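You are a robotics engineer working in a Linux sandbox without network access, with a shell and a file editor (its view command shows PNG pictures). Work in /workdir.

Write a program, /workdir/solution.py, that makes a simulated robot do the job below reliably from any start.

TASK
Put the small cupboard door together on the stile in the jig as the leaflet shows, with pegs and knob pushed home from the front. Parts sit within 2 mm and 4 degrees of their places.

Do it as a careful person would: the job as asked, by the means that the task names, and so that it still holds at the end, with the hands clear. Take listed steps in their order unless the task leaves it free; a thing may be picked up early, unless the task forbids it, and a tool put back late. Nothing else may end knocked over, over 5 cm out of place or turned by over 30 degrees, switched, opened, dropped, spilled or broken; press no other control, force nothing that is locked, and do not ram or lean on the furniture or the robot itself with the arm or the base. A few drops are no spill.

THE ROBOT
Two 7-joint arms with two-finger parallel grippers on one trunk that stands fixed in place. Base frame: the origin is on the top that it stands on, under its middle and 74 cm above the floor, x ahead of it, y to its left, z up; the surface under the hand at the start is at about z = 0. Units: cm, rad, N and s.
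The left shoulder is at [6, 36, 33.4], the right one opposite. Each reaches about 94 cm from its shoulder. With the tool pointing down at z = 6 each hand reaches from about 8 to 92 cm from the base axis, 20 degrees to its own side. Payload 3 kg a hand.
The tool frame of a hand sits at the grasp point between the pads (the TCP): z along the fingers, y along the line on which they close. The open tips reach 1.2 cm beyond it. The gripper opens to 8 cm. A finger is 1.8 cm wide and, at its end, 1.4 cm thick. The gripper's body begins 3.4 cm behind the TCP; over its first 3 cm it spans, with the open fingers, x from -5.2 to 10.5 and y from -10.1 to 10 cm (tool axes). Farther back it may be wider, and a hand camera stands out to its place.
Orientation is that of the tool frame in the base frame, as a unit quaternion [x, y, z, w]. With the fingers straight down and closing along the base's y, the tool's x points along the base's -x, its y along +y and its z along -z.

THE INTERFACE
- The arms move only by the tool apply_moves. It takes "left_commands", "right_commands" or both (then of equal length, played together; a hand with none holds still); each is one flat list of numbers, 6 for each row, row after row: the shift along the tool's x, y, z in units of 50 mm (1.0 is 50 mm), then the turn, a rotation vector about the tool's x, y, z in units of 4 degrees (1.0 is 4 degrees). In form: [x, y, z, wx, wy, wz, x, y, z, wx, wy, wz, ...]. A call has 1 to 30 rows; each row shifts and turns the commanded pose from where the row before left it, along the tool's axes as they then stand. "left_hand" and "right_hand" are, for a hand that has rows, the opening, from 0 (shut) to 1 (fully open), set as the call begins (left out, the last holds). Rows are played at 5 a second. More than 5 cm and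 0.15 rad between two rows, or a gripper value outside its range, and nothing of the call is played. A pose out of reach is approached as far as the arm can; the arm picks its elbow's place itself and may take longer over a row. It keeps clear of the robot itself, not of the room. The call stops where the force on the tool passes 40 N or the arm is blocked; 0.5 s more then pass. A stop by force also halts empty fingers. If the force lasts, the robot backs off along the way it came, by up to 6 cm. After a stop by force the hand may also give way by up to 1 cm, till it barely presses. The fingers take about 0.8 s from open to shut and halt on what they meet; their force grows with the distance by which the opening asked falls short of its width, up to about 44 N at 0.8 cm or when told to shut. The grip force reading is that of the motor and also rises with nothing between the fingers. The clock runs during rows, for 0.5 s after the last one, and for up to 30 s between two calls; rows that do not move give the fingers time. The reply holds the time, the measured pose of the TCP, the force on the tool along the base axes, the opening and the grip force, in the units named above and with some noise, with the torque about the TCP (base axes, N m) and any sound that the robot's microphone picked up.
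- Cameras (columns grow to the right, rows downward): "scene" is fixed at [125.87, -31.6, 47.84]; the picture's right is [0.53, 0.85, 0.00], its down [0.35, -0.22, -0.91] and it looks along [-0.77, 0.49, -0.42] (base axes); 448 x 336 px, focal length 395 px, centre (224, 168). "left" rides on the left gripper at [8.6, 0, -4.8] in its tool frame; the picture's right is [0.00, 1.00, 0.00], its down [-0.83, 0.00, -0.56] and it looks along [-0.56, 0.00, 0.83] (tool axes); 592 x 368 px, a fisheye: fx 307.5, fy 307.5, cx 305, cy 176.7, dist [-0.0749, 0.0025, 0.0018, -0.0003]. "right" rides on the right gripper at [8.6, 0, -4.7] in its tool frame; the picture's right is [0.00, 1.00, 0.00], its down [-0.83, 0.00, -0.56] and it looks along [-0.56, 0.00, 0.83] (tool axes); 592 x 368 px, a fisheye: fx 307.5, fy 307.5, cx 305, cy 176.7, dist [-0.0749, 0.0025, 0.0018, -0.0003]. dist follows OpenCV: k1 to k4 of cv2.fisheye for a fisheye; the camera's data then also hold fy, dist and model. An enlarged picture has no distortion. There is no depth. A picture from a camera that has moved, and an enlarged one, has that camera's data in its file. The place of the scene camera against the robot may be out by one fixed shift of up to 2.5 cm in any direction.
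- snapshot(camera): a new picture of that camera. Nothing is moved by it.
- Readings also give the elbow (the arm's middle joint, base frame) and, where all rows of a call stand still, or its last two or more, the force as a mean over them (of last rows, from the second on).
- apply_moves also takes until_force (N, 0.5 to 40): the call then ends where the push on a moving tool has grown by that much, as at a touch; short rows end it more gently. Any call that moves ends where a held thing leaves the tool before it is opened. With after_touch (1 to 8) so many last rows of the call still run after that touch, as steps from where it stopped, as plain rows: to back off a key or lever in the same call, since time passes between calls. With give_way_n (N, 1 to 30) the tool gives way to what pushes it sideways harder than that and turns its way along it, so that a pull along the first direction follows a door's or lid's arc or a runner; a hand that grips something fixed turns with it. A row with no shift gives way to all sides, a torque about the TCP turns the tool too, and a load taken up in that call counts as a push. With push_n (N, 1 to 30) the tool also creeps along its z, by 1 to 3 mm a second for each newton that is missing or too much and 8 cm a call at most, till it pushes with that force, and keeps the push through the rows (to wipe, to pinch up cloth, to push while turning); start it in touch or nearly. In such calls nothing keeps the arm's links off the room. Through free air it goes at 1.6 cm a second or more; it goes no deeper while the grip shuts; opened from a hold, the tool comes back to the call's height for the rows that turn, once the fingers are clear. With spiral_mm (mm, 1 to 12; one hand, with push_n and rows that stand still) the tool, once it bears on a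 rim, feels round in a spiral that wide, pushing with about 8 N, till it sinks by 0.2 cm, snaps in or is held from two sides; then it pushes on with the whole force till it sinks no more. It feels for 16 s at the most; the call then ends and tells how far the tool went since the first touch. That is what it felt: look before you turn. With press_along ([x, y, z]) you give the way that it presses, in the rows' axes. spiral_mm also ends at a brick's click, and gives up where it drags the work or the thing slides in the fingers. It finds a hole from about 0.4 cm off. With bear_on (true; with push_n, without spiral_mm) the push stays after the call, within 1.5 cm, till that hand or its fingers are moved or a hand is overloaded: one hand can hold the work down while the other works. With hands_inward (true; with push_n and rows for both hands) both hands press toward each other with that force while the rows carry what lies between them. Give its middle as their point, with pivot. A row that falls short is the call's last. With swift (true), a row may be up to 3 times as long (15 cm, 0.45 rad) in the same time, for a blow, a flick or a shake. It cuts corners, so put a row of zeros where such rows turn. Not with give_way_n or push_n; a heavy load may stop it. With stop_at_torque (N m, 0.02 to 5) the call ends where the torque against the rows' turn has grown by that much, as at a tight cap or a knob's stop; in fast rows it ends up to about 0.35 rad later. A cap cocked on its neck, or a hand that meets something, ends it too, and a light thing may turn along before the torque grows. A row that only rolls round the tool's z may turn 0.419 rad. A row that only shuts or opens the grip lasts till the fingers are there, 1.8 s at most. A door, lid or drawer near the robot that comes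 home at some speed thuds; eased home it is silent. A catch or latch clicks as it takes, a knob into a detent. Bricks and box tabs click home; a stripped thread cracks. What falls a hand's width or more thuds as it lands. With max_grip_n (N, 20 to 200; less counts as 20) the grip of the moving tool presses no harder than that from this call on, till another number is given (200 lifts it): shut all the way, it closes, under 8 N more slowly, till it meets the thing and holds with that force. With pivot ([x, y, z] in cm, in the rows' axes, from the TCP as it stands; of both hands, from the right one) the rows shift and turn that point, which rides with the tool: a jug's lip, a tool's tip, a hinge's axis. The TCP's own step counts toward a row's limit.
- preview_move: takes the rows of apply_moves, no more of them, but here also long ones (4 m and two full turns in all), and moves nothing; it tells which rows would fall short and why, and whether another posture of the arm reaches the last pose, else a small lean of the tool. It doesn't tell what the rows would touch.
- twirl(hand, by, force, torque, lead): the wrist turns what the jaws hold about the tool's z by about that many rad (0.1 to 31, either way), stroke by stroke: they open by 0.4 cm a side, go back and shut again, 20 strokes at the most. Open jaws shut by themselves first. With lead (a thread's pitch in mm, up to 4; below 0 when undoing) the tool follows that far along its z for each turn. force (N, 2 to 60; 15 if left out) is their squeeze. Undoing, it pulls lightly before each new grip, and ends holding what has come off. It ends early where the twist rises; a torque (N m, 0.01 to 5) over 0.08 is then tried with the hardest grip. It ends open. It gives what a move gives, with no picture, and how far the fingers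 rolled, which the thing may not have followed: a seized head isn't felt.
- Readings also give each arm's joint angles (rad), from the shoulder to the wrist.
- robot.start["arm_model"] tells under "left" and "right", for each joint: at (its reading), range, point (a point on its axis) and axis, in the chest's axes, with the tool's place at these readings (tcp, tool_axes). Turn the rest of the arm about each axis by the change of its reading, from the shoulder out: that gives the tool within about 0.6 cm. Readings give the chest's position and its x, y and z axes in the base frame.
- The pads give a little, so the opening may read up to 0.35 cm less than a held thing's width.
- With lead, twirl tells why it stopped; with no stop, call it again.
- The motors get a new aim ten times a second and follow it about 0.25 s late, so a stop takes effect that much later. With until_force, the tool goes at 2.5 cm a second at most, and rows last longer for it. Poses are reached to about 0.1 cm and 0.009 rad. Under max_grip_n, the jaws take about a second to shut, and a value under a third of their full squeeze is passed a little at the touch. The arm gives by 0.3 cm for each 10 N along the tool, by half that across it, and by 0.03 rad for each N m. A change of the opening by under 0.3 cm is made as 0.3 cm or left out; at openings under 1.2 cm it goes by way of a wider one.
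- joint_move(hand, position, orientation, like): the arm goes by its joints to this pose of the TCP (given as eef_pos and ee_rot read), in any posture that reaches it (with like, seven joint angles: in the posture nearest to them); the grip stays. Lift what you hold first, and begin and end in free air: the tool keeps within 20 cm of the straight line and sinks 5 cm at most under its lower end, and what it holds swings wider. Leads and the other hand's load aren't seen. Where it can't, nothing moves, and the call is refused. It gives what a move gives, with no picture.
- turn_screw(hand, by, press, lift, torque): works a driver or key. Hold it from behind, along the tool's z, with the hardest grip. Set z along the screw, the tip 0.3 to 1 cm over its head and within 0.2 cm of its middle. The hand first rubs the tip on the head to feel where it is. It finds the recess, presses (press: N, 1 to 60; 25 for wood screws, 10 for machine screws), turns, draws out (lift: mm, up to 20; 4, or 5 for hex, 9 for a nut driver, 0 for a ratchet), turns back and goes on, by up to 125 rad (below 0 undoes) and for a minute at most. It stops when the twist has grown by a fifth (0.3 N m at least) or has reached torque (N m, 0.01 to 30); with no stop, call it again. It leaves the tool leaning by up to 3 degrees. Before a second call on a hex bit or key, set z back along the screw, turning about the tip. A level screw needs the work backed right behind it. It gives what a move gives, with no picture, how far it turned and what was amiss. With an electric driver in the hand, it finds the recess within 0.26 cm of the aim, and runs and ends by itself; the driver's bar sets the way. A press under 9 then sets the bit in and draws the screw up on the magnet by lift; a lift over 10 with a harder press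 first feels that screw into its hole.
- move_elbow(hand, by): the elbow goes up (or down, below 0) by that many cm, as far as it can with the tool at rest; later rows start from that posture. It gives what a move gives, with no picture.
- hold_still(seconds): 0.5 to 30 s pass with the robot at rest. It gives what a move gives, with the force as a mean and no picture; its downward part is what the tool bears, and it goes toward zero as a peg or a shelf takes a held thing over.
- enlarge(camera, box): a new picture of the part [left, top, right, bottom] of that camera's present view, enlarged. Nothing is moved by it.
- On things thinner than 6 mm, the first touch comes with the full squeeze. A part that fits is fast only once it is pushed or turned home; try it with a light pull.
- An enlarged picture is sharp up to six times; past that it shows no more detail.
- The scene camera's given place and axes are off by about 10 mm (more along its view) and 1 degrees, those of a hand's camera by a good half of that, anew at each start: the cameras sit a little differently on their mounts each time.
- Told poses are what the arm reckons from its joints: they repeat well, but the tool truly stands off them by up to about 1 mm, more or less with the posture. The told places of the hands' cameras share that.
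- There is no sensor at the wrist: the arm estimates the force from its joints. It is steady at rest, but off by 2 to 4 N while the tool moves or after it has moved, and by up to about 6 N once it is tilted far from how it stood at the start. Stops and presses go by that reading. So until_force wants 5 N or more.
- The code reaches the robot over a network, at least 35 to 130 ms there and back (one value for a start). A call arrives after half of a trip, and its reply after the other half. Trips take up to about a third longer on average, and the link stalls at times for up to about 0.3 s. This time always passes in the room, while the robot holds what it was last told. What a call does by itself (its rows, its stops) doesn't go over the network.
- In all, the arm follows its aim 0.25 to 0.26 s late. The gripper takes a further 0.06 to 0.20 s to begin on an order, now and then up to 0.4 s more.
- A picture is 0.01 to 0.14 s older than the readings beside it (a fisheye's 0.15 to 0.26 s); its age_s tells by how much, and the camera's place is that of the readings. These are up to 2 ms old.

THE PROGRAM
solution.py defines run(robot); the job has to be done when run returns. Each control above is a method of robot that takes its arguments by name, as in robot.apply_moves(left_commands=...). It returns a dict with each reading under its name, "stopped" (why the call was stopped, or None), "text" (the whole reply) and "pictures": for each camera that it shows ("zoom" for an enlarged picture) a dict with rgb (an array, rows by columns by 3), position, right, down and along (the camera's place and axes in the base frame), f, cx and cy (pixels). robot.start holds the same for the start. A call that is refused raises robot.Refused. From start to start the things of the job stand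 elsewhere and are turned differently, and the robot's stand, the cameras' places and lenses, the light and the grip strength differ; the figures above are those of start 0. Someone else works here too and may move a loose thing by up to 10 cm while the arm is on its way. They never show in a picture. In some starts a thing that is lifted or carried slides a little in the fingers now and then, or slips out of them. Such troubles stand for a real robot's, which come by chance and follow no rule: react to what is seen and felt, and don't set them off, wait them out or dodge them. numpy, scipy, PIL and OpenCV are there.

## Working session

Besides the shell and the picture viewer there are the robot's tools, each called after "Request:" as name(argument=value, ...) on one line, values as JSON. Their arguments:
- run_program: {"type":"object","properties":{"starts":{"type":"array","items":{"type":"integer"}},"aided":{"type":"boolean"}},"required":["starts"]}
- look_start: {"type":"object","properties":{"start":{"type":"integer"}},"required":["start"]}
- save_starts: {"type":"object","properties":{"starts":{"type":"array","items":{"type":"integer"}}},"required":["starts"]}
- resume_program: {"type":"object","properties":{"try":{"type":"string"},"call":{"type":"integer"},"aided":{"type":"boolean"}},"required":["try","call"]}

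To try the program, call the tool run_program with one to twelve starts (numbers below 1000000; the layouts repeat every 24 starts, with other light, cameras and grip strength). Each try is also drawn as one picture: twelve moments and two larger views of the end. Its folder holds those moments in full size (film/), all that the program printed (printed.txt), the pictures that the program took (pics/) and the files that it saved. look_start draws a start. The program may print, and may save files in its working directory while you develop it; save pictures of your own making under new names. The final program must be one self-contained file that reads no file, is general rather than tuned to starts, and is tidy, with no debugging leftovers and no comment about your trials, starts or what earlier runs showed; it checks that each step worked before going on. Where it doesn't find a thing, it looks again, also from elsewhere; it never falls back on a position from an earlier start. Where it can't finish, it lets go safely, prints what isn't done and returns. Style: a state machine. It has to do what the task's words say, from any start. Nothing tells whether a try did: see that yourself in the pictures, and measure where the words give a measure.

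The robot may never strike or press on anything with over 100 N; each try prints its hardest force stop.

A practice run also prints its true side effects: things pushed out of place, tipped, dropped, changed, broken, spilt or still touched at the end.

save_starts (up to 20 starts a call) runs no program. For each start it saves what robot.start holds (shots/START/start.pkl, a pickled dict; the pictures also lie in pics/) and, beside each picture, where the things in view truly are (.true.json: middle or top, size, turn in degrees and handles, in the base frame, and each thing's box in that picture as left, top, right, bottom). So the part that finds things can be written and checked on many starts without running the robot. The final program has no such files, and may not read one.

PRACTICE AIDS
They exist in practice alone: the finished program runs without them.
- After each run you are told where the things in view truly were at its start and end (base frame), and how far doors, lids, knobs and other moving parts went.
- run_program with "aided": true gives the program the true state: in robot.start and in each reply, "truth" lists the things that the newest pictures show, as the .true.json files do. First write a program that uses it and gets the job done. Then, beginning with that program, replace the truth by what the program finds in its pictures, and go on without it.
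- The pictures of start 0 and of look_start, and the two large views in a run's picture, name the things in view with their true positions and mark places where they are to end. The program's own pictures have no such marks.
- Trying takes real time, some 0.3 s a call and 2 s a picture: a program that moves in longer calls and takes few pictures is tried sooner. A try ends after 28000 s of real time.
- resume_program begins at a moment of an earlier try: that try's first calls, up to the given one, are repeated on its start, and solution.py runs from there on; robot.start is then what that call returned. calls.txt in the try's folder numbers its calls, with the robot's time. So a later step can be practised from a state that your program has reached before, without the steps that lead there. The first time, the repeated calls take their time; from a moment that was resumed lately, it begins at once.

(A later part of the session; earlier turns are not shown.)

```bash
cd /workdir; cat src/i_bench.py
```

```text
# ----------------------------------------------------------------------------
# The bench: what the pictures have shown of the things on the table
# ----------------------------------------------------------------------------
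# Pairs of an eye and what it looks at, in the board frame.
SURVEY = {"right": [((-25, 2, 42), (-22, 2, 2)), ((-44, 8, 33), (-22, -2, 2)), ((-16, 26, 44), (-14, 8, 2)),
                    ((-8, 8, 44), (-2, 28, 12))],
          "left": [((2, -6, 42), (-12, 0, 2)), ((-22, -32, 30), (-22, -8, 3)), ((-2, 14, 40), (-14, 8, 2)),
                   ((16, -28, 32), (12, -4, 3))]}

# How far a fit may move each kind of thing: three shifts and three turns.
HAND_MOUNT = [0.6, 0.6, 1.0, 0.012, 0.012, 0.012]
SCENE_MOUNT = [1.5, 1.5, 2.5, 0.02, 0.02, 0.02]
FREE = [1, 1, 1, 0.03, 0.03, 0.03]
STEADY = [0.04, 0.04, 0.04, 0.001, 0.001, 0.001]
SWAY = [0.05, 0.05, 0.05, 0.001, 0.001, 0.001]
NEARBY = [0.15, 0.15, 0.15, 0.004, 0.004, 0.004]
ON_BOARD = [0.05, 0.05, 0.02, 0.003, 0.003, 0.003]
IN_JOINT = [0.03, 0.03, 0.02, 0.012, 0.012, 0.012]
LOOSE = [0.3, 0.3, 0.2, 0.04, 0.04, 0.06]
IN_HAND = [0.3, 0.05, 0.3, 0.01, 0.06, 0.01]
ASKEW = [0.3, 0.3, 0.3, 0.1, 0.1, 0.1]


class Lost:
    """A part that has to be looked for, near a point or anywhere."""

    def __init__(self, kind, near):
        self.kind, self.near = kind, near


def directions(headings, heights):
    return np.array([[math.cos(a) * math.cos(e), math.sin(a) * math.cos(e), math.sin(e)]
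                     for a, e in grid(headings, heights) * DEG])


def around(body, margin=1.0):
    """The corners of a box round the body."""
    ends = body.shape.edges[:, :2].reshape(-1, 3)
    return carry(body.pose, grid(*np.transpose([ends.min(axis=0) - margin, ends.max(axis=0) + margin])))


class Bench:
    """The board, the door and the loose parts, and the ways to look at them.

    The board is fitted anew wherever a hand works, which takes up that arm's own error there;
    home is its pose from the survey, kept up with the scene camera.
    """

    def __init__(self, rig):
        self.rig, self.rng = rig, rig.rng
        self.board, self.home = Body("board", BOARD, np.eye(4)), None
        self.hinge, self.hinge_home = Body("hinge stile", HINGE_STILE, HINGE_AT, self.board), HINGE_AT
        self.leaflet = Body("leaflet", LEAFLET, np.eye(4))
        self.steps = door_steps(self.hinge)
        self.slots = [slot for step in self.steps for slot in step]
        self.bodies = rig.bodies = [self.board, self.hinge]
        self.bodies += [Part(kind, place, self.board) for kind, places in RACKS.items() for place in places]
        self.lost = [Lost("rail", None) for _ in JOINTS]
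        self.views, self.found = [], False
        self.watched, self.clearness = None, 0     # the scene camera's own error, and how well it shows the board

    def loose(self, *kinds):
        return [b for b in self.bodies if isinstance(b, Part) and b.base is self.board and b.kind in (kinds or Part.KINDS)]

    def others(self, body):
        return boxes_of([b for b in self.bodies if b is not body])

    def reset(self):
        """Put board and door back at home."""
        self.board.pose, self.hinge.place = self.home, self.hinge_home
        for slot in self.slots:
            if slot.done:
                slot.part.place = slot.nearest(slot.part.place)

    def track(self):
        """Follow the board, which may creep on the table, with the scene camera. Tells whether it is still found."""
        self.reset()
        view = self.rig.picture(None, carry(self.home, grid((-36, 30), (-18, 18), (0, 8))))
        slack = {self.board: [0.5, 0.5, 0.001, 0.0001, 0.0001, 0.02], self.hinge: None}
        share, _ = fit([view], slack, self.bodies, reach=(0.8, 0.4, 0.2, 0.1))[self.board]
        if self.watched is None:
            self.watched, self.clearness = inv(self.home) @ self.board.pose, share
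        now = self.board.pose @ inv(self.watched)
        log("track", round(share, 2), round(self.clearness, 2), untwist(inv(self.home) @ now)[[0, 1, 5]])  # DBG
        if share < self.clearness - 0.18:
            self.found = False
        elif share > 0.55 and np.dot(apart(self.home, now), (1, 20)) > 0.1:
            self.home = now
        self.reset()
        return self.found

    def lose(self, part, near):
        if part.slot:
            part.slot.part, part.slot.done = None, False
        self.bodies.remove(part)
        self.lost.append(Lost(part.kind, near))

    # -- the whole table -----------------------------------------------------
    def tour(self, stations, span):
        """Pictures from the stations, taken from above all that may stand on the table, and of the span."""
        rig, views = self.rig, []
        rig.unseen = Boxes.span((-45, 38), both(24), (0, 16)).at(self.board.pose)
        if self.leaflet not in self.bodies:
            rig.unseen += Boxes.span(both(35), (17, 55), (0, 27)).at(self.board.pose)
        for arm in rig.arms:
            if arm.middle[2] < 30:
                rig.park(arm)
        for arm in rig.arms[::-1]:
            own = []
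            for eye, target in stations[arm.name]:
                offsets = np.vstack([np.zeros(3), 6 * np.eye(3), -6 * np.eye(3)[:2], 8 * self.rng.normal(size=(3, 3))])
                q, cost = rig.viewpoint(arm, carry(self.board.pose, target), carry(self.board.pose, eye + offsets),
                                        0.15 * norm(offsets, axis=1), own)
                if np.isfinite(cost):
                    rig.travel(arm, q)
                    own.append(rig.picture(arm, carry(arm.pose @ CAMERA_MOUNT, grid((-7.2, 7.2), (-7.8, 5.5), [10]))))
            rig.park(arm)
            views += own
        rig.unseen = Boxes()
        return views + [rig.picture(None, carry(self.board.pose, points)) for points in span]

    def mounts(self, views, sway):
        """The slack of the views and of their lenses."""
        return {**{view.lens: SCENE_MOUNT if view.lens is self.rig.scene_lens else HAND_MOUNT for view in views},
                **dict.fromkeys(views, sway)}

    def aim_scene_lens(self, views, marks):
        """Fit the scene camera to the marks from several starts. Gives the share of their edges that match."""
        lens, trials = self.rig.scene_lens, []
        starts = [twist((0, 0, 0, *step, 0)) for step in sorted(0.015 * grid(range(-3, 4), range(-3, 4)), key=norm)]
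        for lens.fix, rough in [(lens.fix, ()), (starts[0], (2, 1))] + [(start, (1,)) for start in starts]:
            shares = fit(views, {**dict.fromkeys(marks), **self.mounts(views, None)}, rough=rough,
                         reach=(0.8, 0.5, 0.3, 0.2, 0.1), count=150)
            trials.append((overall(shares.values()), lens.fix))
            if trials[-1][0] > 0.78:
                break
        share, lens.fix = max(trials, key=lambda trial: trial[0])
        log("scene", [round(t[0], 2) for t in trials])  # DBG
        return share

    def survey(self):
        """Find the board, how the cameras sit, the leaflet and the lost parts. Tells whether the board was found."""
        rig = self.rig
        if self.home is None:
            cameras = {"left": rig.left, "right": rig.right, "scene": None}
            self.board.pose, _ = find_board([rig.view_of(p, cameras[name]) for name, p in rig.cameras.items()], self.rng)
        views = self.views = self.tour(SURVEY, [grid((-42, end), (-22, 24), (0, 10)) for end in (36, 2)])
        self.board.pose, _ = find_board(views, self.rng, self.board.pose)
        marks = [self.hinge] + self.loose("stile", "panel") + [s.part for s in self.slots if s.part and not s.is_pin]
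        slack = {self.board: [3, 3, 0.05, 0.001, 0.001, 0.1], **dict.fromkeys(marks)}
        near, far = views[:-2], views[-2:]
        fit(near, {**slack, **self.mounts(near, None)}, rough=(3, 2, 1.2), reach=(), count=200)
        fit(near, {**slack, **self.mounts(near, FREE)}, rough=(1.5, 1, 0.6), reach=(0.8, 0.5, 0.3, 0.2), count=200)
        clear = self.aim_scene_lens(far, [self.board] + marks)
        slack.update(dict.fromkeys(marks, ON_BOARD))
        shares = fit(views, {**slack, **self.mounts(views, STEADY)}, reach=(0.15, 0.1), count=200)
        log([untwist(l.fix) for l in (rig.left.lens, rig.right.lens, rig.scene_lens)], [round(norm(v.sway[:3, 3]), 2) for v in views])  # DBG
        log("board", shares)  # DBG
        self.home, self.hinge_home, self.watched = self.board.pose, self.hinge.place, None
        self.leaflet.pose, _ = find_leaflet(views, self.board, self.rng)
        if self.leaflet not in self.bodies:
            self.bodies.append(self.leaflet)
        fit(views, {self.leaflet: [1, 1, 0.01, 0.001, 0.001, 0.05]}, self.bodies, reach=(0.8, 0.4, 0.2))
        self.found = min(shares[self.board][0], shares[self.hinge][0], clear) > 0.62
        if self.found:
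            for slot in self.slots:
                slot.done = slot.done and (slot.is_pin or shares[slot.part][0] > 0.55)
            self.identify(views)
        else:
            rig.left.lens.fix = rig.right.lens.fix = np.eye(4)
        return self.found

    def calibrate(self):
        """Refine the cameras' mounts, the board and the parts with all pictures since the survey."""
        slack = {self.board: [0.3, 0.3, 0.05, 0.001, 0.001, 0.01], self.hinge: ON_BOARD}
        slack.update(dict.fromkeys(self.loose("rail", "stile", "panel"), [0.2, 0.2, 0.2, 0.03, 0.03, 0.03]))
        fit(self.views, {**slack, **self.mounts(self.views, STEADY)}, self.bodies, reach=(0.4, 0.2, 0.1, 0.06), count=150)
        self.home, self.hinge_home, self.views, self.watched = self.board.pose, self.hinge.place, [], None

    def identify(self, views):
        """Give up the loose parts that the views don't show in their places, and find the lost ones."""
        for part in self.loose():
            before = part.place
            share, count = fit(views, {part: LOOSE}, self.bodies, reach=(0.5, 0.25, 0.12), count=100)[part]
            if count > 30 and share < 0.5:
                log("missing", part.kind, round(share, 2), count)  # DBG
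                self.lose(part, carry(self.board.pose, before[:3, 3]))
            elif count < 100 or part.kind != "rail":
                part.place = before
        for lost in sorted(self.lost, key=lambda lost: list(Part.KINDS).index(lost.kind)):
            region = (self.board.middle, 60) if lost.near is None else (lost.near, 20)
            found = find_part(lost.kind, Part.KINDS[lost.kind][0], views, self.board, self.bodies, self.rng, *region)
            if found is not None:
                self.bodies.append(Part(lost.kind, inv(self.board.pose) @ found, self.board))
                self.lost.remove(lost)
                log("found", lost.kind, untwist(self.bodies[-1].place))  # DBG

    def search(self, near):
        """Look for the lost parts from all round a point."""
        spot = np.append(carry(inv(self.board.pose), near)[:2], 2.0)
        turned = self.rng.uniform(0, 60)
        ring = [spot + 32 * way for way in directions(turned + np.arange(0, 360, 72), [58])] + [spot + 32 * Z]
        ring.sort(key=lambda eye: carry(self.board.pose, eye)[1])
        stations = {"right": [(eye, spot) for eye in ring[:3]], "left": [(eye, spot) for eye in ring[3:]]}
        views = self.tour(stations, [spot + CORNERS * [16, 16, 6]])
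        fit(views, {self.board: None, self.hinge: None, **dict.fromkeys(views, NEARBY)}, self.bodies, reach=(0.3, 0.15))
        keep(views[:3], self.bodies, "search")  # DBG
        self.identify(views)

    # -- one thing from near by ----------------------------------------------
    def look_at(self, target, eyes, penalties=None):
        """Bring the camera that does it most easily to one of the eyes; the arm, or None."""
        rig = self.rig
        choices = [(*rig.viewpoint(arm, target, eyes, penalties), arm) for arm in rig.arms if len(eyes)]
        q, cost, arm = min(choices, key=lambda choice: choice[1], default=(None, np.inf, None))
        if not np.isfinite(cost):
            return None
        rig.bring(arm, q)
        return arm

    def look(self, arm, points, helper=None):
        """Enlarged pictures of the points by the arm's camera, the scene camera and the helper's camera."""
        others = [None, helper] if helper else [None]
        return [self.rig.picture(arm, points)] + [self.rig.picture(a, points).ride(self.board, self.home) for a in others]

    def post_helper(self, arm, slot, tools):
        """Bring the other hand's camera to see the slot from another side, clear of the arm at these poses.

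        Gives that hand, or None.
        """
        rig, helper, target = self.rig, self.rig.other(arm), slot.mouth - 0.8 * slot.way
        postures, _ = arm.chain.solve(np.array(tools), [arm.q] * len(tools), 12)
        swept = [(HAND + fingers(arm.gap + 0.9)).at(tool) + arm.limbs(q) for tool, q in zip(tools, postures)]
        screens = self.others(arm.load) + swept[0]
        marks = np.vstack([slot.mouth + slot.corners @ self.hinge.pose[:3, :3].T - back * slot.way for back in (0.3, 0.9, 1.6)])
        sights = unit(target - np.array([(tools[0] @ CAMERA_MOUNT)[:3, 3], rig.cameras["scene"]["position"]]))
        ways = directions(range(0, 360, 15), (5, 20, 35, 50))
        eyes = np.vstack([target + far * slot.viewing * ways for far in (1.1, 1.5, 1.9)])
        ways = unit(eyes - target)
        hidden = np.array([screens.hide(eye, marks).mean() for eye in eyes])
        costs = (3 * (ways @ slot.way) ** 2 + (ways @ sights.T) ** 2 @ [2, 1] + 4 * hidden
                 + 0.06 * norm(eyes - target, axis=1) + self.rng.uniform(0, 0.4, len(eyes)))
        order = [k for k in np.argsort(costs) if hidden[k] < 0.4 and screens.distances(eyes[k:k + 1]).min() > 5]
        order = order[:10] + order[10:100:3]
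        rig.unseen = sum(swept, Boxes()).grown(1.0)
        try:
            q, cost = rig.viewpoint(helper, target, eyes[order], costs[order]) if order else (None, np.inf)
            if np.isfinite(cost):
                rig.travel(helper, q)
                log("helper", round(cost, 1), carry(inv(self.hinge.pose), (helper.pose @ CAMERA_MOUNT)[:3, 3]) - carry(inv(self.hinge.pose), target))  # DBG
                return helper
        except NoWay:
            log("no way for the helper")  # DBG
            return None
        finally:
            rig.unseen = Boxes()
        log("no helper", len(order))  # DBG
        return None

    def read_side(self, rail, side):
        """Look for a groove in one of a rail's narrow sides. Tells whether the rail is still there."""
        screens, scored = self.others(rail), []
        for eye in np.vstack([rail.middle + far * directions(range(0, 360, 20), (22, 33, 44, 55, 75)) for far in (22, 34)]):
            if side * (eye - rail.middle) @ rail.pose[:3, 0] > 0.4 * norm(eye - rail.middle):
                seen, square = side_in_sight(rail, side, eye, screens)
                if seen.sum() >= 8:
                    scored.append((3 * (1 - square) + 1.5 * (1 - seen.mean()) + 0.02 * norm(eye - rail.middle), eye))
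        scored.sort(key=lambda s: s[0])
        scored = scored[:6] + scored[6:42:3]
        arm = self.look_at(rail.middle, np.array([s[1] for s in scored]), np.array([s[0] for s in scored]))
        if arm is None:
            return True
        view = self.rig.picture(arm, around(rail))
        there = seek([view], rail, shift(*rail.middle), [1.2, 1.2, 0.2, 0.03, 0.03, 0.15], LOOSE, self.bodies, self.rng) > 0.6
        keep([view], self.bodies, "side")  # DBG
        if there:
            rail.grooves[int(side > 0)] += groove_evidence(view, rail, side, screens)
            self.views += [view] if self.views else []
        return there

    def fit_door(self, views, focus, reach, extra=None):
        """Fit board and door, and the extra bodies with their slack, as they stand round the focus."""
        slack = {self.board: (focus, NEARBY), self.hinge: ON_BOARD, **{view: SWAY for view in views if view.base}}
        for slot in self.slots:
            if slot.done and not slot.is_pin:
                slot.part.place = slot.nearest(slot.part.place)
                slack[slot.part] = (self.hinge.pose @ shift(slot.place[0, 3]), IN_JOINT)
        return fit(views, {**slack, **(extra or {})}, self.bodies, reach=reach)

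    def locate(self, view, focus, door):
        """Fit the board to one hand camera's view, from several starts across it."""
        trials = []
        for step in sorted(0.22 * grid((0, -1, 1), (0, -1, 1)), key=norm):
            self.board.pose = moved(self.home, view.pose[:3, :2] @ step)
            shares = fit([view], {self.board: (focus, NEARBY), **dict.fromkeys(door)}, self.bodies,
                         reach=(0.2, 0.1, 0.06), count=120)
            drift = norm(carry(self.board.pose @ inv(self.home), focus[:3, 3]) - focus[:3, 3])
            trials.append((overall(shares.values()) - 0.2 * drift, self.board.pose))
            if trials[-1][0] > 0.85:
                break
        self.board.pose = max(trials, key=lambda trial: trial[0])[1]
        self.note = f"{trials[0][0]:.2f}>{max(t[0] for t in trials):.2f} {carry(inv(self.home) @ self.board.pose @ inv(self.home), focus[:3, 3]) - carry(inv(self.home), focus[:3, 3])}"  # DBG

    def align(self, views, focus):
        """Fit board and door afresh, and tie the other cameras' views to them. Gives the share that matches."""
        self.reset()
        door = [self.hinge] + [slot.part for slot in self.slots if slot.done and not slot.is_pin]
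        fit(views[1:2], {self.board: None, **dict.fromkeys(door), views[1]: NEARBY}, self.bodies,
            reach=(0.3, 0.15, 0.1), count=150)
        note = ""  # DBG
        for view in views[2:]:
            self.locate(view.ride(None, None), focus, door)
            view.ride(self.board, self.board.pose)
            note = "helper " + self.note  # DBG
        self.locate(views[0], focus, door)
        share = overall(self.fit_door(views, focus, (0.16, 0.08)).values())
        log("  align", round(share, 2), self.note, note)  # DBG
        return share

    def refit(self, part, arm, far=1.2, angle=0.15):
        """Look at a loose part and fit it anew, so far from where it was. Tells whether it is there."""
        views, before = self.look(arm, around(part, far + 1)), part.place
        self.align(views, shift(*part.middle))
        share = seek(views, part, shift(*part.middle), [far, far, 0.2, 0.03, 0.03, angle], LOOSE, self.bodies, self.rng)
        if share > 0.5:
            share = self.fit_door(views, shift(*part.middle), (0.15, 0.1, 0.06), {part: LOOSE})[part][0]
        keep(views, self.bodies, "refit")  # DBG
        if share < 0.6:
            part.place = before
        return share >= 0.6

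    def measure(self, arm, views, focus, earlier=()):
        """Fit the held part and the door together, to the earlier views too unless the part has slid since.

        Gives the shares of the part's and the door's edges that match.
        """
        part, slack = arm.load, IN_HAND if arm.hold.sure else ASKEW
        for view, before in zip(views[1:], earlier[1:]):
            view.home, view.sway = before.home, before.sway
        if not earlier or fit(views, {part: None}, self.bodies, reach=(0.1,))[part][0] < 0.65:
            earlier = []
            self.align(views, focus)
            seek(views, part, arm.pose, np.array(slack) * [4, 2, 4, 4, 6, 1], slack, self.bodies, self.rng)
        shares = self.fit_door(views + earlier, focus, (0.16, 0.08, 0.05), {part: (arm.pose, slack)})
        held, _ = shares.pop(part)
        log("measure", part.kind, round(held, 2), "door", round(overall(shares.values()), 2), "hand", untwist(part.place @ arm.hold.tool), len(earlier))  # DBG
        keep(views, self.bodies, "measure")  # DBG
        return held, overall(shares.values())

    def see_held(self, arm, cameras):
        """Fit the part that the arm holds in the air to pictures by these cameras. Tells whether it shows."""
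        part = arm.load
        views = [self.rig.picture(camera, around(part, 2.0)) for camera in cameras]
        share = seek(views, part, arm.pose, [1.2, 0.2, 1.0, 0.1, 0.4, 0.1], ASKEW, self.bodies, self.rng)
        keep(views, self.bodies, "held")  # DBG
        return share > 0.5

    def standing_out(self, slot, views):
        """How far the slot's part stands out of its place; None where the views don't show it there."""
        part, done, trials = slot.part, slot.done, []
        slot.done = False
        if self.align(views, slot.pose) < 0.45:
            raise Trouble("the door does not show clearly")
        place, way = slot.nearest(part.pose, slot.pose), slot.way
        for out in (0, 0.25, 0.5, 0.8, 1.1, 1.5, 1.9, 2.3):
            part.pose, droop = moved(place, -out * way), slot.is_pin * min(out, 1.0)
            slack = (frame(way, X + Y + Z, slot.mouth), [0.03, 0.03, 0.2, 0.01 + 0.06 * droop, 0.01 + 0.06 * droop, 0.01])
            share, count = fit(views, {part: slack}, self.bodies, reach=(0.2 + 0.2 * droop, 0.12, 0.06), count=200)[part]
            trials.append((share * min(1, count / 30), part.place))
        share, part.place = max(trials, key=lambda trial: trial[0])
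        slot.done = done
        out = max((place[:3, 3] - carry(part.pose, p) + place[:3, :3] @ p) @ way for p in slot.corners)
        log("out", slot.name, round(out, 3), [round(t[0], 2) for t in trials])  # DBG
        keep(views, self.bodies, "verify")  # DBG
        return out if share > 0.5 else None

    def inspect(self, slot):
        """How far the slot's part stands out, seen from near by across its way in."""
        part, place = slot.part, slot.pose
        target = place[:3, 3] - (0.6 if slot.is_pin else 0) * slot.way
        ways = directions(range(180, 361, 15), (5, 20, 35, 50, 65, 80)) @ self.hinge.pose[:3, :3].T
        slant = np.abs(ways @ slot.way) if slot.is_pin else 1 - ways @ -self.hinge.pose[:3, 1]
        good = (slant > 0.15) & (slant < 0.6) if slot.is_pin else slant < 0.3
        eyes = np.vstack([target + far * slot.viewing * ways[good] for far in (1, 1.4)])
        costs = np.tile(3 * slant[good], 2) + 0.04 * norm(eyes - target, axis=1)
        free = [not self.others(part).grown(-0.1).hide(eye, target[None] - 0.7 * self.hinge.pose[:3, 1])[0] for eye in eyes]
        order = [k for k in np.argsort(costs) if free[k]]
        order = order[:6] + order[6:48:3]
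        arm = self.look_at(target, eyes[order], costs[order])
        if arm is None:
            raise Trouble(f"no camera gets a view of the {slot.name}")
        return self.standing_out(slot, self.look(arm, around(part, 2.0)))

    def review(self):
        """The slots whose parts do not show in their places in a picture of the whole door."""
        middle = self.hinge.pose @ shift(z=6.1)
        ways = directions(range(240, 301, 15), (35, 45, 55)) @ self.hinge.pose[:3, :3].T
        arm = self.look_at(middle[:3, 3], middle[:3, 3] + 28 * ways, 2 * np.abs(ways @ middle[:3, 0]))
        if arm is None:
            raise Trouble("no camera gets a view of the door")
        views = self.look(arm, carry(middle, CORNERS * [14, 4, 9]))
        self.align(views, middle)
        shares = fit(views[:1], {slot.part: IN_JOINT for slot in self.slots}, self.bodies, reach=(0.12, 0.08))
        log("review", shares)  # DBG
        keep(views, self.bodies, "review")  # DBG
        return [slot for slot in self.slots if shares[slot.part][0] < 0.5 and shares[slot.part][1] > 20]
```

```bash
cd /workdir; cat src/j_job.py
```

```text
# ----------------------------------------------------------------------------
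# The job
# ----------------------------------------------------------------------------
State = enum.Enum("State", "SURVEY SEARCH SORT CHOOSE SLIDE TAKE HAND_OVER LAY_DOWN INSERT VERIFY PRESS "
                           "CHECK RECOVER GIVE_UP FINISH END")
HOME = 0.12          # a part that stands out by less than this is home
TOLERANCE = 0.19     # and by less than this, once more pushing brings nothing
HOLDING = 8          # the least squeeze (N) of fingers that hold something
RELAYED = ("stile", "panel")     # the kinds that are large enough to go from hand to hand
SETBACKS = 14        # so many may come between one part going home and the next; a miss counts half


class Job:
    """The state machine. Each state is the method of its name, which returns the next state."""

    def __init__(self, robot):
        self.rig = Rig(robot)
        self.bench = Bench(self.rig)
        self.slot = self.part = self.plan = self.helper = self.trouble = None
        self.state, self.setbacks, self.tries, self.checks = State.SURVEY, 0, 0, 0

    def run(self):
        while self.state is not State.END:
            log("---", self.state.name) if self.state.name not in "CHOOSE TAKE INSERT VERIFY" else None  # DBG
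            checkpoint(self) if self.state.name in "CHOOSE CHECK" else None  # DBG
            try:
                self.state = getattr(self, self.state.name.lower())()
            except Exception as trouble:
                log(__import__('traceback').format_exc()) if not isinstance(trouble, Trouble) else None  # DBG
                log("!!! trouble in", self.state.name, trouble)  # DBG
                self.trouble, self.setbacks = trouble, self.setbacks + (1 if self.state is State.INSERT else 2)
                self.state = (State.FINISH if self.state is State.GIVE_UP
                              else State.RECOVER if self.setbacks <= SETBACKS else State.GIVE_UP)

    # -- finding -------------------------------------------------------------
    def survey(self):
        if not self.bench.survey():
            raise Trouble("the board does not show clearly")
        return State.CHOOSE

    def search(self):
        """Look for what is lost. A rail that lies on something unknown is first taken off it."""
        bench = self.bench
        near = bench.lost[0].near
        cover = next((rail for rail in bench.loose("rail") if rail.bottom > DECK + 1), None)
        if cover and near is None:
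            bench.lost[0].near = cover.middle
            self.rig.unseen = Boxes.span(both(10, cover.middle[0]), both(10, cover.middle[1]), (0, cover.bottom))
            return self.make_room([cover])
        bench.reset()
        bench.search(carry(bench.home, self.rig.rng.uniform((-35, -15, 0), (25, 20, 0))) if near is None else near)
        if bench.lost:
            bench.lost[0].near = None
            bench.survey()
        if bench.lost:
            raise Trouble(f"a {bench.lost[0].kind} is not to be found")
        return State.CHOOSE

    def sort(self):
        """Tell the middle rail from the end rails, and their grooved sides, by looking at the sides."""
        bench = self.bench
        rails = [b for b in bench.bodies if b.kind == "rail"]
        for rail, side in itertools.product(bench.loose("rail"), (-1, 1)):
            if sort_rails(rails)[2] < 1.9 and abs(rail.grooves[int(side > 0)]) < 0.7 and not bench.read_side(rail, side):
                bench.lose(rail, rail.middle)
                bench.views = []
                return State.SEARCH
        if bench.views:
            bench.calibrate()
        middle, ends, lead = sort_rails(rails)
        log("lead", lead)  # DBG
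        if lead < 0.7:
            doubtful = min(bench.loose("rail"), key=lambda rail: np.abs(rail.grooves).sum() + rail.moves / 2)
            doubtful.grooves /= 2
            return self.make_room([doubtful])
        middle.shape = MIDDLE_RAIL
        for rail, side in ends.items():
            rail.shape = END_RAIL
            if side == 0:
                rail.place, rail.grooves = rail.place @ turn(Z, math.pi), rail.grooves[::-1]
        return State.CHOOSE

    # -- planning ------------------------------------------------------------
    def plan_for(self, part, slot):
        def liking(tools, targets):
            """A hand is better whose camera looks down, at the leading end, and into the place."""
            tips = np.einsum("nba,nb->na", tools[:, :3, :3], targets[:, :3, 3] + slot.lead * slot.way - tools[:, :3, 3])
            sight = unit(carry(inv(CAMERA_MOUNT), tips))
            into = np.einsum("nab,nb->na", (tools @ CAMERA_MOUNT)[:, :3, :3], sight) @ slot.way
            return (3 * np.maximum(np.arccos(sight[:, 2]) - 0.4, 0) + 5 * np.maximum(0.5 - into, 0)
                    + 10 * np.maximum(into - 0.9, 0) * slot.is_pin + 2 * (tools[:, 2, 0] > 0.5))

        place = moved(slot.pose, -(0.3 if slot.is_pin else 0) * slot.way)
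        return choose(self.rig, part, [place @ t for t in slot.turns], (slot.depth + 3.5) * slot.way, liking)

    def errands(self):
        """The best order for what comes next, as slot, part and plan; all rails are thought through together."""
        bench = self.bench
        step = next(step for step in bench.steps if not all(slot.part for slot in step))
        slots = [slot for slot in step if not slot.part]
        parts = [p for p in bench.loose(step[0].kind) if (p.shape is MIDDLE_RAIL) == (step[0].name == "middle rail")]
        orders = []
        for slot, part in itertools.product(slots if step[0].kind == "rail" else slots[:1], parts):
            orders.append([(slot, part, self.plan_for(part, slot))])
            if part.kind == "rail" and len(bench.loose("rail")) > 1:
                before = part.place
                slot.part, part.base, part.place = part, bench.hinge, slot.place
                orders[-1] += self.errands()
                slot.part, part.base, part.place = None, bench.board, before
        return min(orders, key=lambda order: sum(plan.cost if plan else 100 - k for k, (_, _, plan) in enumerate(order)))

    def choose(self):
        bench = self.bench
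        if not (bench.found and bench.track()):
            return State.SURVEY
        if any(arm.load for arm in self.rig.arms):
            return self.carry_on()
        self.tries = 0
        if bench.lost:
            return State.SEARCH
        if any(rail.shape is RAIL for rail in bench.loose("rail")):
            return State.SORT
        self.slot = next((slot for slot in bench.slots if slot.part and not slot.done), None)
        if self.slot:
            return State.VERIFY
        if all(slot.done for slot in bench.slots):
            return State.CHECK
        errands = self.errands()
        awkward = [part for _, part, plan in errands if plan is None]
        if awkward and awkward[0].kind in RELAYED:
            self.slot, self.part, _ = errands[0]
            self.plan = choose_lift(self.rig, self.part)
            if self.plan:
                return State.TAKE
        if awkward:
            try:
                return self.make_room(awkward)
            except Trouble:
                if errands[0][2] is None:
                    raise
        self.slot, self.part, self.plan = errands[0]
        return State.TAKE

    def carry_on(self):
        """With a part in the hand: try its place again, or get a fresh grip by the other hand or by laying it down."""
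        again, lay = self.slot and self.plan_for(self.part, self.slot), None
        if self.part.kind in RELAYED and (not (again and self.part.base.hold.sure) or self.tries >= 4):
            self.plan = choose_relay(self.rig, self.part.base)
            if self.plan:
                return State.HAND_OVER
        if not again or self.tries >= 4:
            lay = choose(self.rig, self.part, self.resting_places(self.part), -LIFT * Z)
        if not (again or lay):
            raise Trouble(f"no place to lay the {self.part.kind} down")
        self.slot, self.plan = (None, lay) if lay else (self.slot, again)
        return State.LAY_DOWN if lay else State.INSERT

    def resting_places(self, part):
        bench = self.bench
        if part.kind == "rail":
            return [spot @ t for spot in free_spots(self.rig, bench.board, part) for t in HALF_TURNS]
        taken = [b.middle for b in bench.loose() if b is not part or part.kind != "stile"]
        racks = [bench.board.pose @ place for place in RACKS[part.kind]]
        turns = next(slot.turns for slot in bench.slots if slot.kind == part.kind)
        return [rack @ t for rack in racks if all(norm(rack[:3, 3] - m) > 2.5 for m in taken) for t in turns]

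    def make_room(self, parts):
        """Plan to lay or slide one of the parts, or else a rail next to one, to where it is easy to take."""
        bench = self.bench
        neighbours = [rail for rail in bench.loose("rail") if rail not in parts
                      and any(rail.boxes.gaps(np.eye(4)[None], part.boxes)[0] < 3 for part in parts)]
        self.slot = None
        for self.part in sorted(parts + neighbours, key=lambda part: part.moves // 2):
            if self.part.moves >= 6:
                continue
            lay = choose(self.rig, self.part, self.resting_places(self.part), -LIFT * Z, sure=False)
            slide = None
            if self.part.kind in RELAYED + ("rail",) and not (lay and lay.hold.sure):
                slide = choose_slide(self.rig, bench.board, self.part)
            if lay or slide:
                self.plan = slide or lay
                self.part.moves += 1
                return State.SLIDE if slide else State.TAKE
        raise Trouble(f"no hand can get at the {parts[0].kind}")

    # -- handling ------------------------------------------------------------
    def approach(self, arm, part, q, gap):
        """Bring the hand before the part and look at it once more. Tells whether it is there."""
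        rig = self.rig
        rig.jaws(arm, gap)
        rig.bring(arm, q)
        before = part.pose
        if not self.bench.refit(part, arm):
            self.bench.lose(part, part.middle)
            return False
        far, angle = apart(before, part.pose)
        return far < 0.8 and (angle < 0.12 or part.kind in ("peg", "knob"))

    def slide(self):
        """Press on a lying part with both fingertips and draw it along."""
        rig, part, plan, arm = self.rig, self.part, self.plan, self.plan.arm
        log("=====", "slide", arm.name, untwist(part.place), untwist(inv(self.bench.board.pose) @ plan.target))  # DBG
        if not self.approach(arm, part, plan.q, PRESS_GAP):
            return State.CHOOSE
        touch = part.pose @ plan.tool
        rig.settle(arm, moved(touch, 0.8 * Z))
        if rig.glide(arm, moved(touch, -0.7 * Z), 0.2, until_force=5) or abs(arm.middle[2] - touch[2, 3]) > 0.5:
            raise Trouble(f"the fingertips did not meet the {part.kind}'s top")
        grip = inv(part.pose) @ arm.pose
        rig.glide(arm, moved(arm.pose, -0.25 * Z), 0.15)
        log("pressing", arm.force)  # DBG
        rig.glide(arm, moved(plan.target @ grip, -0.25 * Z), 0.6)
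        log("slid", arm.force)  # DBG
        reached = arm.pose @ inv(grip)
        part.pose = moved(reached, (part.middle[2] - reached[2, 3]) * Z)
        rig.glide(arm, moved(arm.pose, 1.5 * Z))
        arm.aim = arm.pose
        rig.glide(arm, arm.pose @ shift(z=-BACK))
        if not self.bench.refit(part, arm, 3.0, 0.5):
            self.bench.lose(part, part.middle)
        return State.CHOOSE

    def grasp(self, arm, part, hold, before):
        """Go from so far before the grip to it, and shut the fingers on the part."""
        rig, way_in = self.rig, part.pose @ hold.tool @ straddling(hold.width)
        rig.settle(arm, moved(way_in[0], before))
        if not all(rig.glide(arm, goal, 0.5, until_force=9) for goal in way_in):
            raise Trouble(f"the hand met something on its way to the {part.kind}")
        rig.jaws(arm, 0)
        log("shut", arm.gap, hold.width, arm.force, arm.squeeze)  # DBG
        if abs(arm.gap + 0.08 - hold.width) > (0.25 if hold.sure else 0.45) or arm.squeeze < HOLDING:
            raise Trouble(f"the fingers missed the {part.kind}")
        part.base, part.place = arm, inv(hold.tool)
        arm.load, arm.hold = part, hold

    def take(self):
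        rig, part, arm, hold = self.rig, self.part, self.plan.arm, self.plan.hold
        F = inv(self.bench.board.pose) @ (part.pose if self.plan.target is None else self.plan.target) @ hold.tool  # DBG
        log("=====", self.slot.name if self.slot else "lay " + part.kind, arm.name, round(self.plan.cost, 1), hold.sure, "x", F[:3, 0], "z", F[:3, 2], "at", F[:3, 3])  # DBG
        try:
            if not self.approach(arm, part, self.plan.q_pick, hold.gap):
                return State.CHOOSE
            part.rest = part.place
            self.grasp(arm, part, hold, -3.5 * (part.pose @ hold.tool)[:3, 2])
        except Trouble:
            part.failures.append((arm, hold.tool))
            raise
        if not rig.glide(arm, moved(arm.pose, LIFT * Z), 1.0):
            raise Trouble(f"the {part.kind} did not come up")
        return State.CHOOSE if self.plan.target is None else State.INSERT if self.slot else State.LAY_DOWN

    def hand_over(self):
        """Hold the part out in the air, and take it over with the other hand."""
        rig, part, plan, taker, giver = self.rig, self.part, self.plan, self.plan.arm, self.part.base
        rig.jaws(taker, plan.hold.gap)
        rig.bring(giver, plan.q_place)
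        self.feel_load(giver)
        if not self.bench.see_held(giver, [giver, None]):
            raise Trouble(f"the {part.kind} does not show in the hand")
        grip = part.pose @ plan.hold.tool
        rig.travel(taker, taker.chain.solve(grip @ shift(z=-BACK), plan.q_pick)[0][0])
        if not self.bench.see_held(giver, [taker, giver]):
            raise Trouble(f"the {part.kind} does not show between the hands")
        self.grasp(taker, part, plan.hold, -3.5 * (part.pose @ plan.hold.tool)[:3, 2])
        self.let_go(giver, taker)
        rig.park(giver)
        self.tries = 0
        return State.CHOOSE

    def let_go(self, arm, base):
        """Ease off any push, open the fingers and draw the hand back."""
        if apart(arm.aim, arm.pose)[0] > 0.15:
            self.rig.glide(arm, arm.pose, 0.3)
        self.rig.jaws(arm, arm.gap + 0.9)
        arm.load.ride(base)
        arm.load = None
        self.rig.glide(arm, arm.aim @ shift(z=-BACK))

    def lay_down(self):
        rig, bench, part, arm, target = self.rig, self.bench, self.part, self.plan.arm, self.plan.target
        rig.bring(arm, self.plan.q_place)
        self.feel_load(arm)
        target = inv(bench.board.pose) @ target
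        bench.measure(arm, bench.look(arm, around(part)), bench.board.pose @ target)
        goal = bench.board.pose @ target @ inv(part.place)
        rig.settle(arm, moved(goal, (3.2 if part.kind == "panel" else 1.2) * Z))
        rig.glide(arm, moved(goal, -0.4 * Z), 0.3, until_force=6)
        if abs(arm.middle[2] - goal[2, 3]) > 0.6 and self.tries < 6:
            raise Trouble(f"the {part.kind} did not come to rest")
        self.let_go(arm, bench.board)
        part.place = target
        if not bench.refit(part, arm, 1.5, 0.3):
            bench.lose(part, part.middle)
        return State.CHOOSE

    def feel_load(self, arm):
        if arm.gap < 0.3 or arm.squeeze < HOLDING:
            raise Trouble(f"the {self.part.kind} left the fingers")
        if abs(arm.gap - arm.hold.width) > 0.5:
            arm.hold = arm.hold._replace(width=arm.gap, sure=False)

    def tool_for(self, ahead):
        """The tool's pose with the held part so far before its place."""
        slot, part = self.slot, self.part
        return moved(slot.nearest(part.pose, slot.pose), -ahead * slot.way) @ inv(part.place)

    def gauge(self, arm, earlier=()):
        """Measure the held part against its place. Gives the new views."""
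        slot, part, bench = self.slot, self.part, self.bench
        self.feel_load(arm)
        window = CORNERS * slot.window @ bench.hinge.pose[:3, :3].T
        tip = part.middle + min(slot.lead, (slot.mouth - part.middle) @ slot.way) * slot.way
        views = bench.look(arm, np.vstack([tip + window, slot.mouth + window]), self.helper)
        held, door = bench.measure(arm, views, shift(*slot.mouth), earlier)
        if door < 0.6:
            bench.found = self.tries < 1
            raise Trouble("the door is not where it was")
        if held < 0.45:
            raise Trouble(f"the {part.kind} does not show in the hand")
        return views

    def left_to_go(self, arm):
        return (self.tool_for(0)[:3, 3] - arm.middle) @ self.slot.way

    def push(self, arm, aim, force, step=0.3):
        """Push the held part on till so much is left or the force is reached. Gives what is left."""
        way = self.slot.way
        self.rig.glide(arm, moved(arm.aim, (self.tool_for(aim) - arm.aim)[:3, 3] @ way * way), step, until_force=force)
        self.feel_load(arm)
        left = self.left_to_go(arm)
        log("pushed", force, "left", round(left, 3), arm.force @ self.bench.hinge.pose[:3, :3], (arm.middle - self.tool_for(left)[:3, 3]) @ self.bench.hinge.pose[:3, :3])  # DBG
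        return left

    def feel_in(self, arm):
        """Let the held part, which bears on a rim, feel round for its way in."""
        reply = self.rig.play(arm, np.zeros((3, 6)), push_n=10, spiral_mm=3.5,
                              press_along=(self.slot.way @ arm.pose[:3, :3]).tolist())
        log("spiral", reply["text"].split("\n")[-1][:200])  # DBG

    def enter(self, arm):
        """Push the held part in gently, and see that it has truly entered. Gives what is left."""
        slot, part = self.slot, self.part
        enough = 0.3 if part.kind == "panel" else 1.26 if slot.is_pin else slot.depth - 0.45
        aim, force = 0.8 if slot.is_pin else -0.4, 7 if slot.pinched else 10
        left = self.push(arm, aim, force)
        if left > enough and self.tries and not slot.pinched:
            self.feel_in(arm)
            left = self.push(arm, aim, force)
        if left < enough:
            held = part.place
            self.gauge(arm)
            left = self.left_to_go(arm)
            off, angle = apart(self.tool_for(left) @ part.place, part.pose)
            log("entered", round(left, 2), round(off, 2), round(angle, 3))  # DBG
            part.place = held if slot.is_pin else part.place
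            if left < enough + 0.15 and off < 1.0 and angle < 0.4:
                return left
        raise Trouble(f"the {part.kind} does not go in")

    def drive_home(self, arm, left):
        """Push harder on the held part, which has entered, and let go of it."""
        slot, part = self.slot, self.part
        if slot.pinched:
            left = self.push(arm, 0.1, 7)
        for force in () if slot.pinched else (20, 30):
            if left > 0.08:
                left = self.push(arm, -0.04 * force, force, 0.15)
        if left > (1.4 if slot.is_pin else 0.4):
            raise Trouble(f"the {part.kind} does not go home")
        slot.part, slot.plan, part.slot = part, self.plan, slot
        self.let_go(arm, self.bench.hinge)
        return State.PRESS if slot.pinched else State.VERIFY

    def insert(self):
        rig, bench, slot, arm = self.rig, self.bench, self.slot, self.plan.arm
        self.feel_load(arm)
        if apart(arm.pose, self.tool_for(slot.depth + 2))[0] > 1:
            rig.bring(arm, self.plan.q_place)
        bench.reset()
        rig.settle(arm, moved(self.tool_for(slot.depth + 2), bench.hinge.pose[:3, :3] @ slot.aside))
        self.feel_load(arm)
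        way_in = [self.tool_for(ahead) for ahead in np.linspace(slot.depth + 0.6, 0, 4)]
        self.helper = bench.post_helper(arm, slot, way_in + [way_in[-1] @ shift(z=-BACK)])
        views = self.gauge(arm)
        if room_along(HAND + fingers(arm.gap), self.tool_for(0.9 * slot.is_pin)[None], rig.all_but(self.part),
                      -slot.depth * slot.way)[0] < -0.1:
            raise Trouble(f"the {self.part.kind} has slid too far in the fingers")
        rig.settle(arm, self.tool_for(slot.depth + 0.7))
        self.gauge(arm, views)
        rig.settle(arm, self.tool_for(slot.depth + 0.4))
        if slot.kind == "panel" and self.push(arm, slot.depth - 2.0, 10) > slot.depth - 1.7:
            raise Trouble("the panel does not pass between the tenons")
        return self.drive_home(arm, self.enter(arm))

    def verify(self):
        slot, bench = self.slot, self.bench
        if not bench.track():
            return State.SURVEY
        out = bench.inspect(slot)
        if out is None and slot.pinched and slot.presses < 3:
            return State.PRESS
        if out is None:
            bench.lose(slot.part, slot.part.middle)
            raise Trouble(f"the {slot.name} is not in its place")
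        if out > (HOME if slot.presses < 2 else TOLERANCE):
            return State.PRESS
        slot.done, self.setbacks = True, 0
        return State.CHOOSE

    def press(self):
        """Bring home a part that stands out: pinch it against its stile, or take hold and push again."""
        rig, slot, part = self.rig, self.slot, self.slot.part
        slot.presses += 1
        if slot.presses > 5:
            self.trouble = Trouble(f"the {slot.name} does not go home")
            return State.GIVE_UP
        if slot.pinched:
            return self.pinch_home()
        self.part, self.plan = part, slot.plan
        arm, hold = self.plan.arm, self.plan.hold
        rig.jaws(arm, hold.width + 0.9)
        rig.bring(arm, self.plan.q_place)
        if self.bench.standing_out(slot, self.bench.look(arm, around(part, 2.0))) is None:
            return State.VERIFY
        target = inv(self.bench.home) @ self.plan.target
        part.pose = moved(self.bench.board.pose @ target, part.middle - (self.bench.board.pose @ target)[:3, 3])
        self.grasp(arm, part, hold, -3 * slot.way)
        slot.part = part.slot = None
        return self.drive_home(arm, slot.depth)

    def pinch_home(self):
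        rig, slot, part = self.rig, self.slot, self.slot.part
        head = -part.shape.edges[:, 0, 1].min()
        width = head + 2.0

        def tool(lean, side):
            return slot.pose @ shift(0, 2 - width / 2, 0) @ turn(X, math.pi * (slot.place[2, 2] < 0)) @ pinch(side * Y, lean, (0, 0, 0))

        if not self.bench.track():
            return State.SURVEY
        ways = list(itertools.product((0, -0.3, 0.3), (-1, 1)))
        tools, plans = np.array([tool(*way) for way in ways]), []
        for arm in rig.arms:
            q, costs = postures_along(rig, arm, tools, [-BACK * tools[:, :3, 2]], rig.all_but(arm))
            plans += [(cost + abs(way[0]), arm, posture, way) for cost, posture, way in zip(costs, q, ways)]
        cost, arm, q, way = min(plans, key=lambda plan: plan[0])
        if not np.isfinite(cost):
            raise Trouble(f"no hand reaches over the {slot.name}")
        rig.jaws(arm, width + 3.4)
        rig.bring(arm, q)
        if self.bench.align(self.bench.look(arm, carry(slot.pose, CORNERS * [5, 4, 3])), slot.pose) < 0.45:
            raise Trouble("the door does not show clearly")
        rig.settle(arm, tool(*way) @ shift(z=-4))
        if not rig.glide(arm, tool(*way), 0.5, until_force=9):
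            raise Trouble(f"the hand met something over the {slot.name}")
        rig.jaws(arm, 0)
        rig.read(rig.robot.hold_still(seconds=0.7))
        log("pinched", arm.name, arm.gap, width, arm.force @ self.bench.hinge.pose[:3, :3])  # DBG
        there = arm.gap > width - 0.5
        rig.jaws(arm, width + 2.0)
        rig.glide(arm, arm.aim @ shift(z=-BACK))
        if not there:
            self.bench.lose(part, part.middle)
            raise Trouble(f"the {slot.name} is not in its hole")
        part.pose = slot.nearest(part.pose, slot.pose)
        return State.VERIFY

    def check(self):
        """Look over the whole door once more; a part that does not show in its place is looked at closely."""
        self.checks += 1
        doubtful = self.bench.review() if self.checks < 3 else []
        for slot in doubtful:
            slot.done = False
        return State.CHOOSE if doubtful else State.FINISH

    # -- when something went wrong ---------------------------------------------
    def recover(self):
        """Find out what the hands hold, and draw them back."""
        rig, bench, slot = self.rig, self.bench, self.slot
        rig.unseen = Boxes()
        rig.read(rig.robot.hold_still(seconds=1.0))
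        if isinstance(self.trouble, Knock):
            bench.found = False
        for arm in sorted(rig.arms, key=lambda arm: bool(arm.load)):
            part = arm.load
            if part and arm.squeeze < HOLDING:
                rig.jaws(arm, 0)
            if part and arm.gap < 0.3:
                near, arm.load = part.middle, None
                part.base, part.place = bench.board, part.rest
                if norm((near - part.middle)[:2]) > 3:
                    bench.lose(part, near)
            if arm.load:
                self.tries += 1
                if slot and apart(arm.pose, self.tool_for(slot.depth / 2))[0] < slot.depth / 2 + 1.5:
                    rig.glide(arm, moved(arm.aim, (self.left_to_go(arm) - slot.depth - 2) * slot.way), 0.6)
                elif rig.clearance(arm, arm.q, rig.shell(arm), rig.obstacles(arm))[0] < 1.5:
                    rig.glide(arm, moved(arm.pose, LIFT * Z), until_force=15)
            elif rig.clearance(arm, arm.q, rig.shell(arm), rig.obstacles(arm))[0] < 1.5:
                rig.jaws(arm, max(arm.gap + 0.9, arm.hold.width + 0.9 if part else 0))
                rig.glide(arm, arm.pose @ shift(z=-BACK), until_force=15)
        for arm in rig.arms:
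            if not arm.load:
                with contextlib.suppress(Trouble):
                    rig.park(arm)
        return State.CHOOSE

    def give_up(self):
        """Put down what a hand still holds."""
        rig, part, self.slot = self.rig, self.part, None
        for arm in rig.arms:
            if arm.load:
                with contextlib.suppress(Trouble, rig.robot.Refused):
                    self.plan = choose(rig, part, self.resting_places(part), -LIFT * Z)
                    if self.plan:
                        self.lay_down()
            if arm.load:
                rig.glide(arm, moved(arm.pose, -arm.middle[2] * Z), 0.5, until_force=6)
                self.let_go(arm, self.bench.board)
        return State.FINISH

    def finish(self):
        for arm in self.rig.arms:
            with contextlib.suppress(Trouble, self.rig.robot.Refused):
                self.rig.park(arm)
        undone = [slot.name for slot in self.bench.slots if not slot.done]
        print(f"Not done: {', '.join(undone)} ({self.trouble})" if undone else "The door is together.")
        return State.END


def run(robot):
    (restored(robot) if robot.start["time"] > 1 else Job(robot)).run()  # DBG
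    return  # DBG
    Job(robot).run()
```

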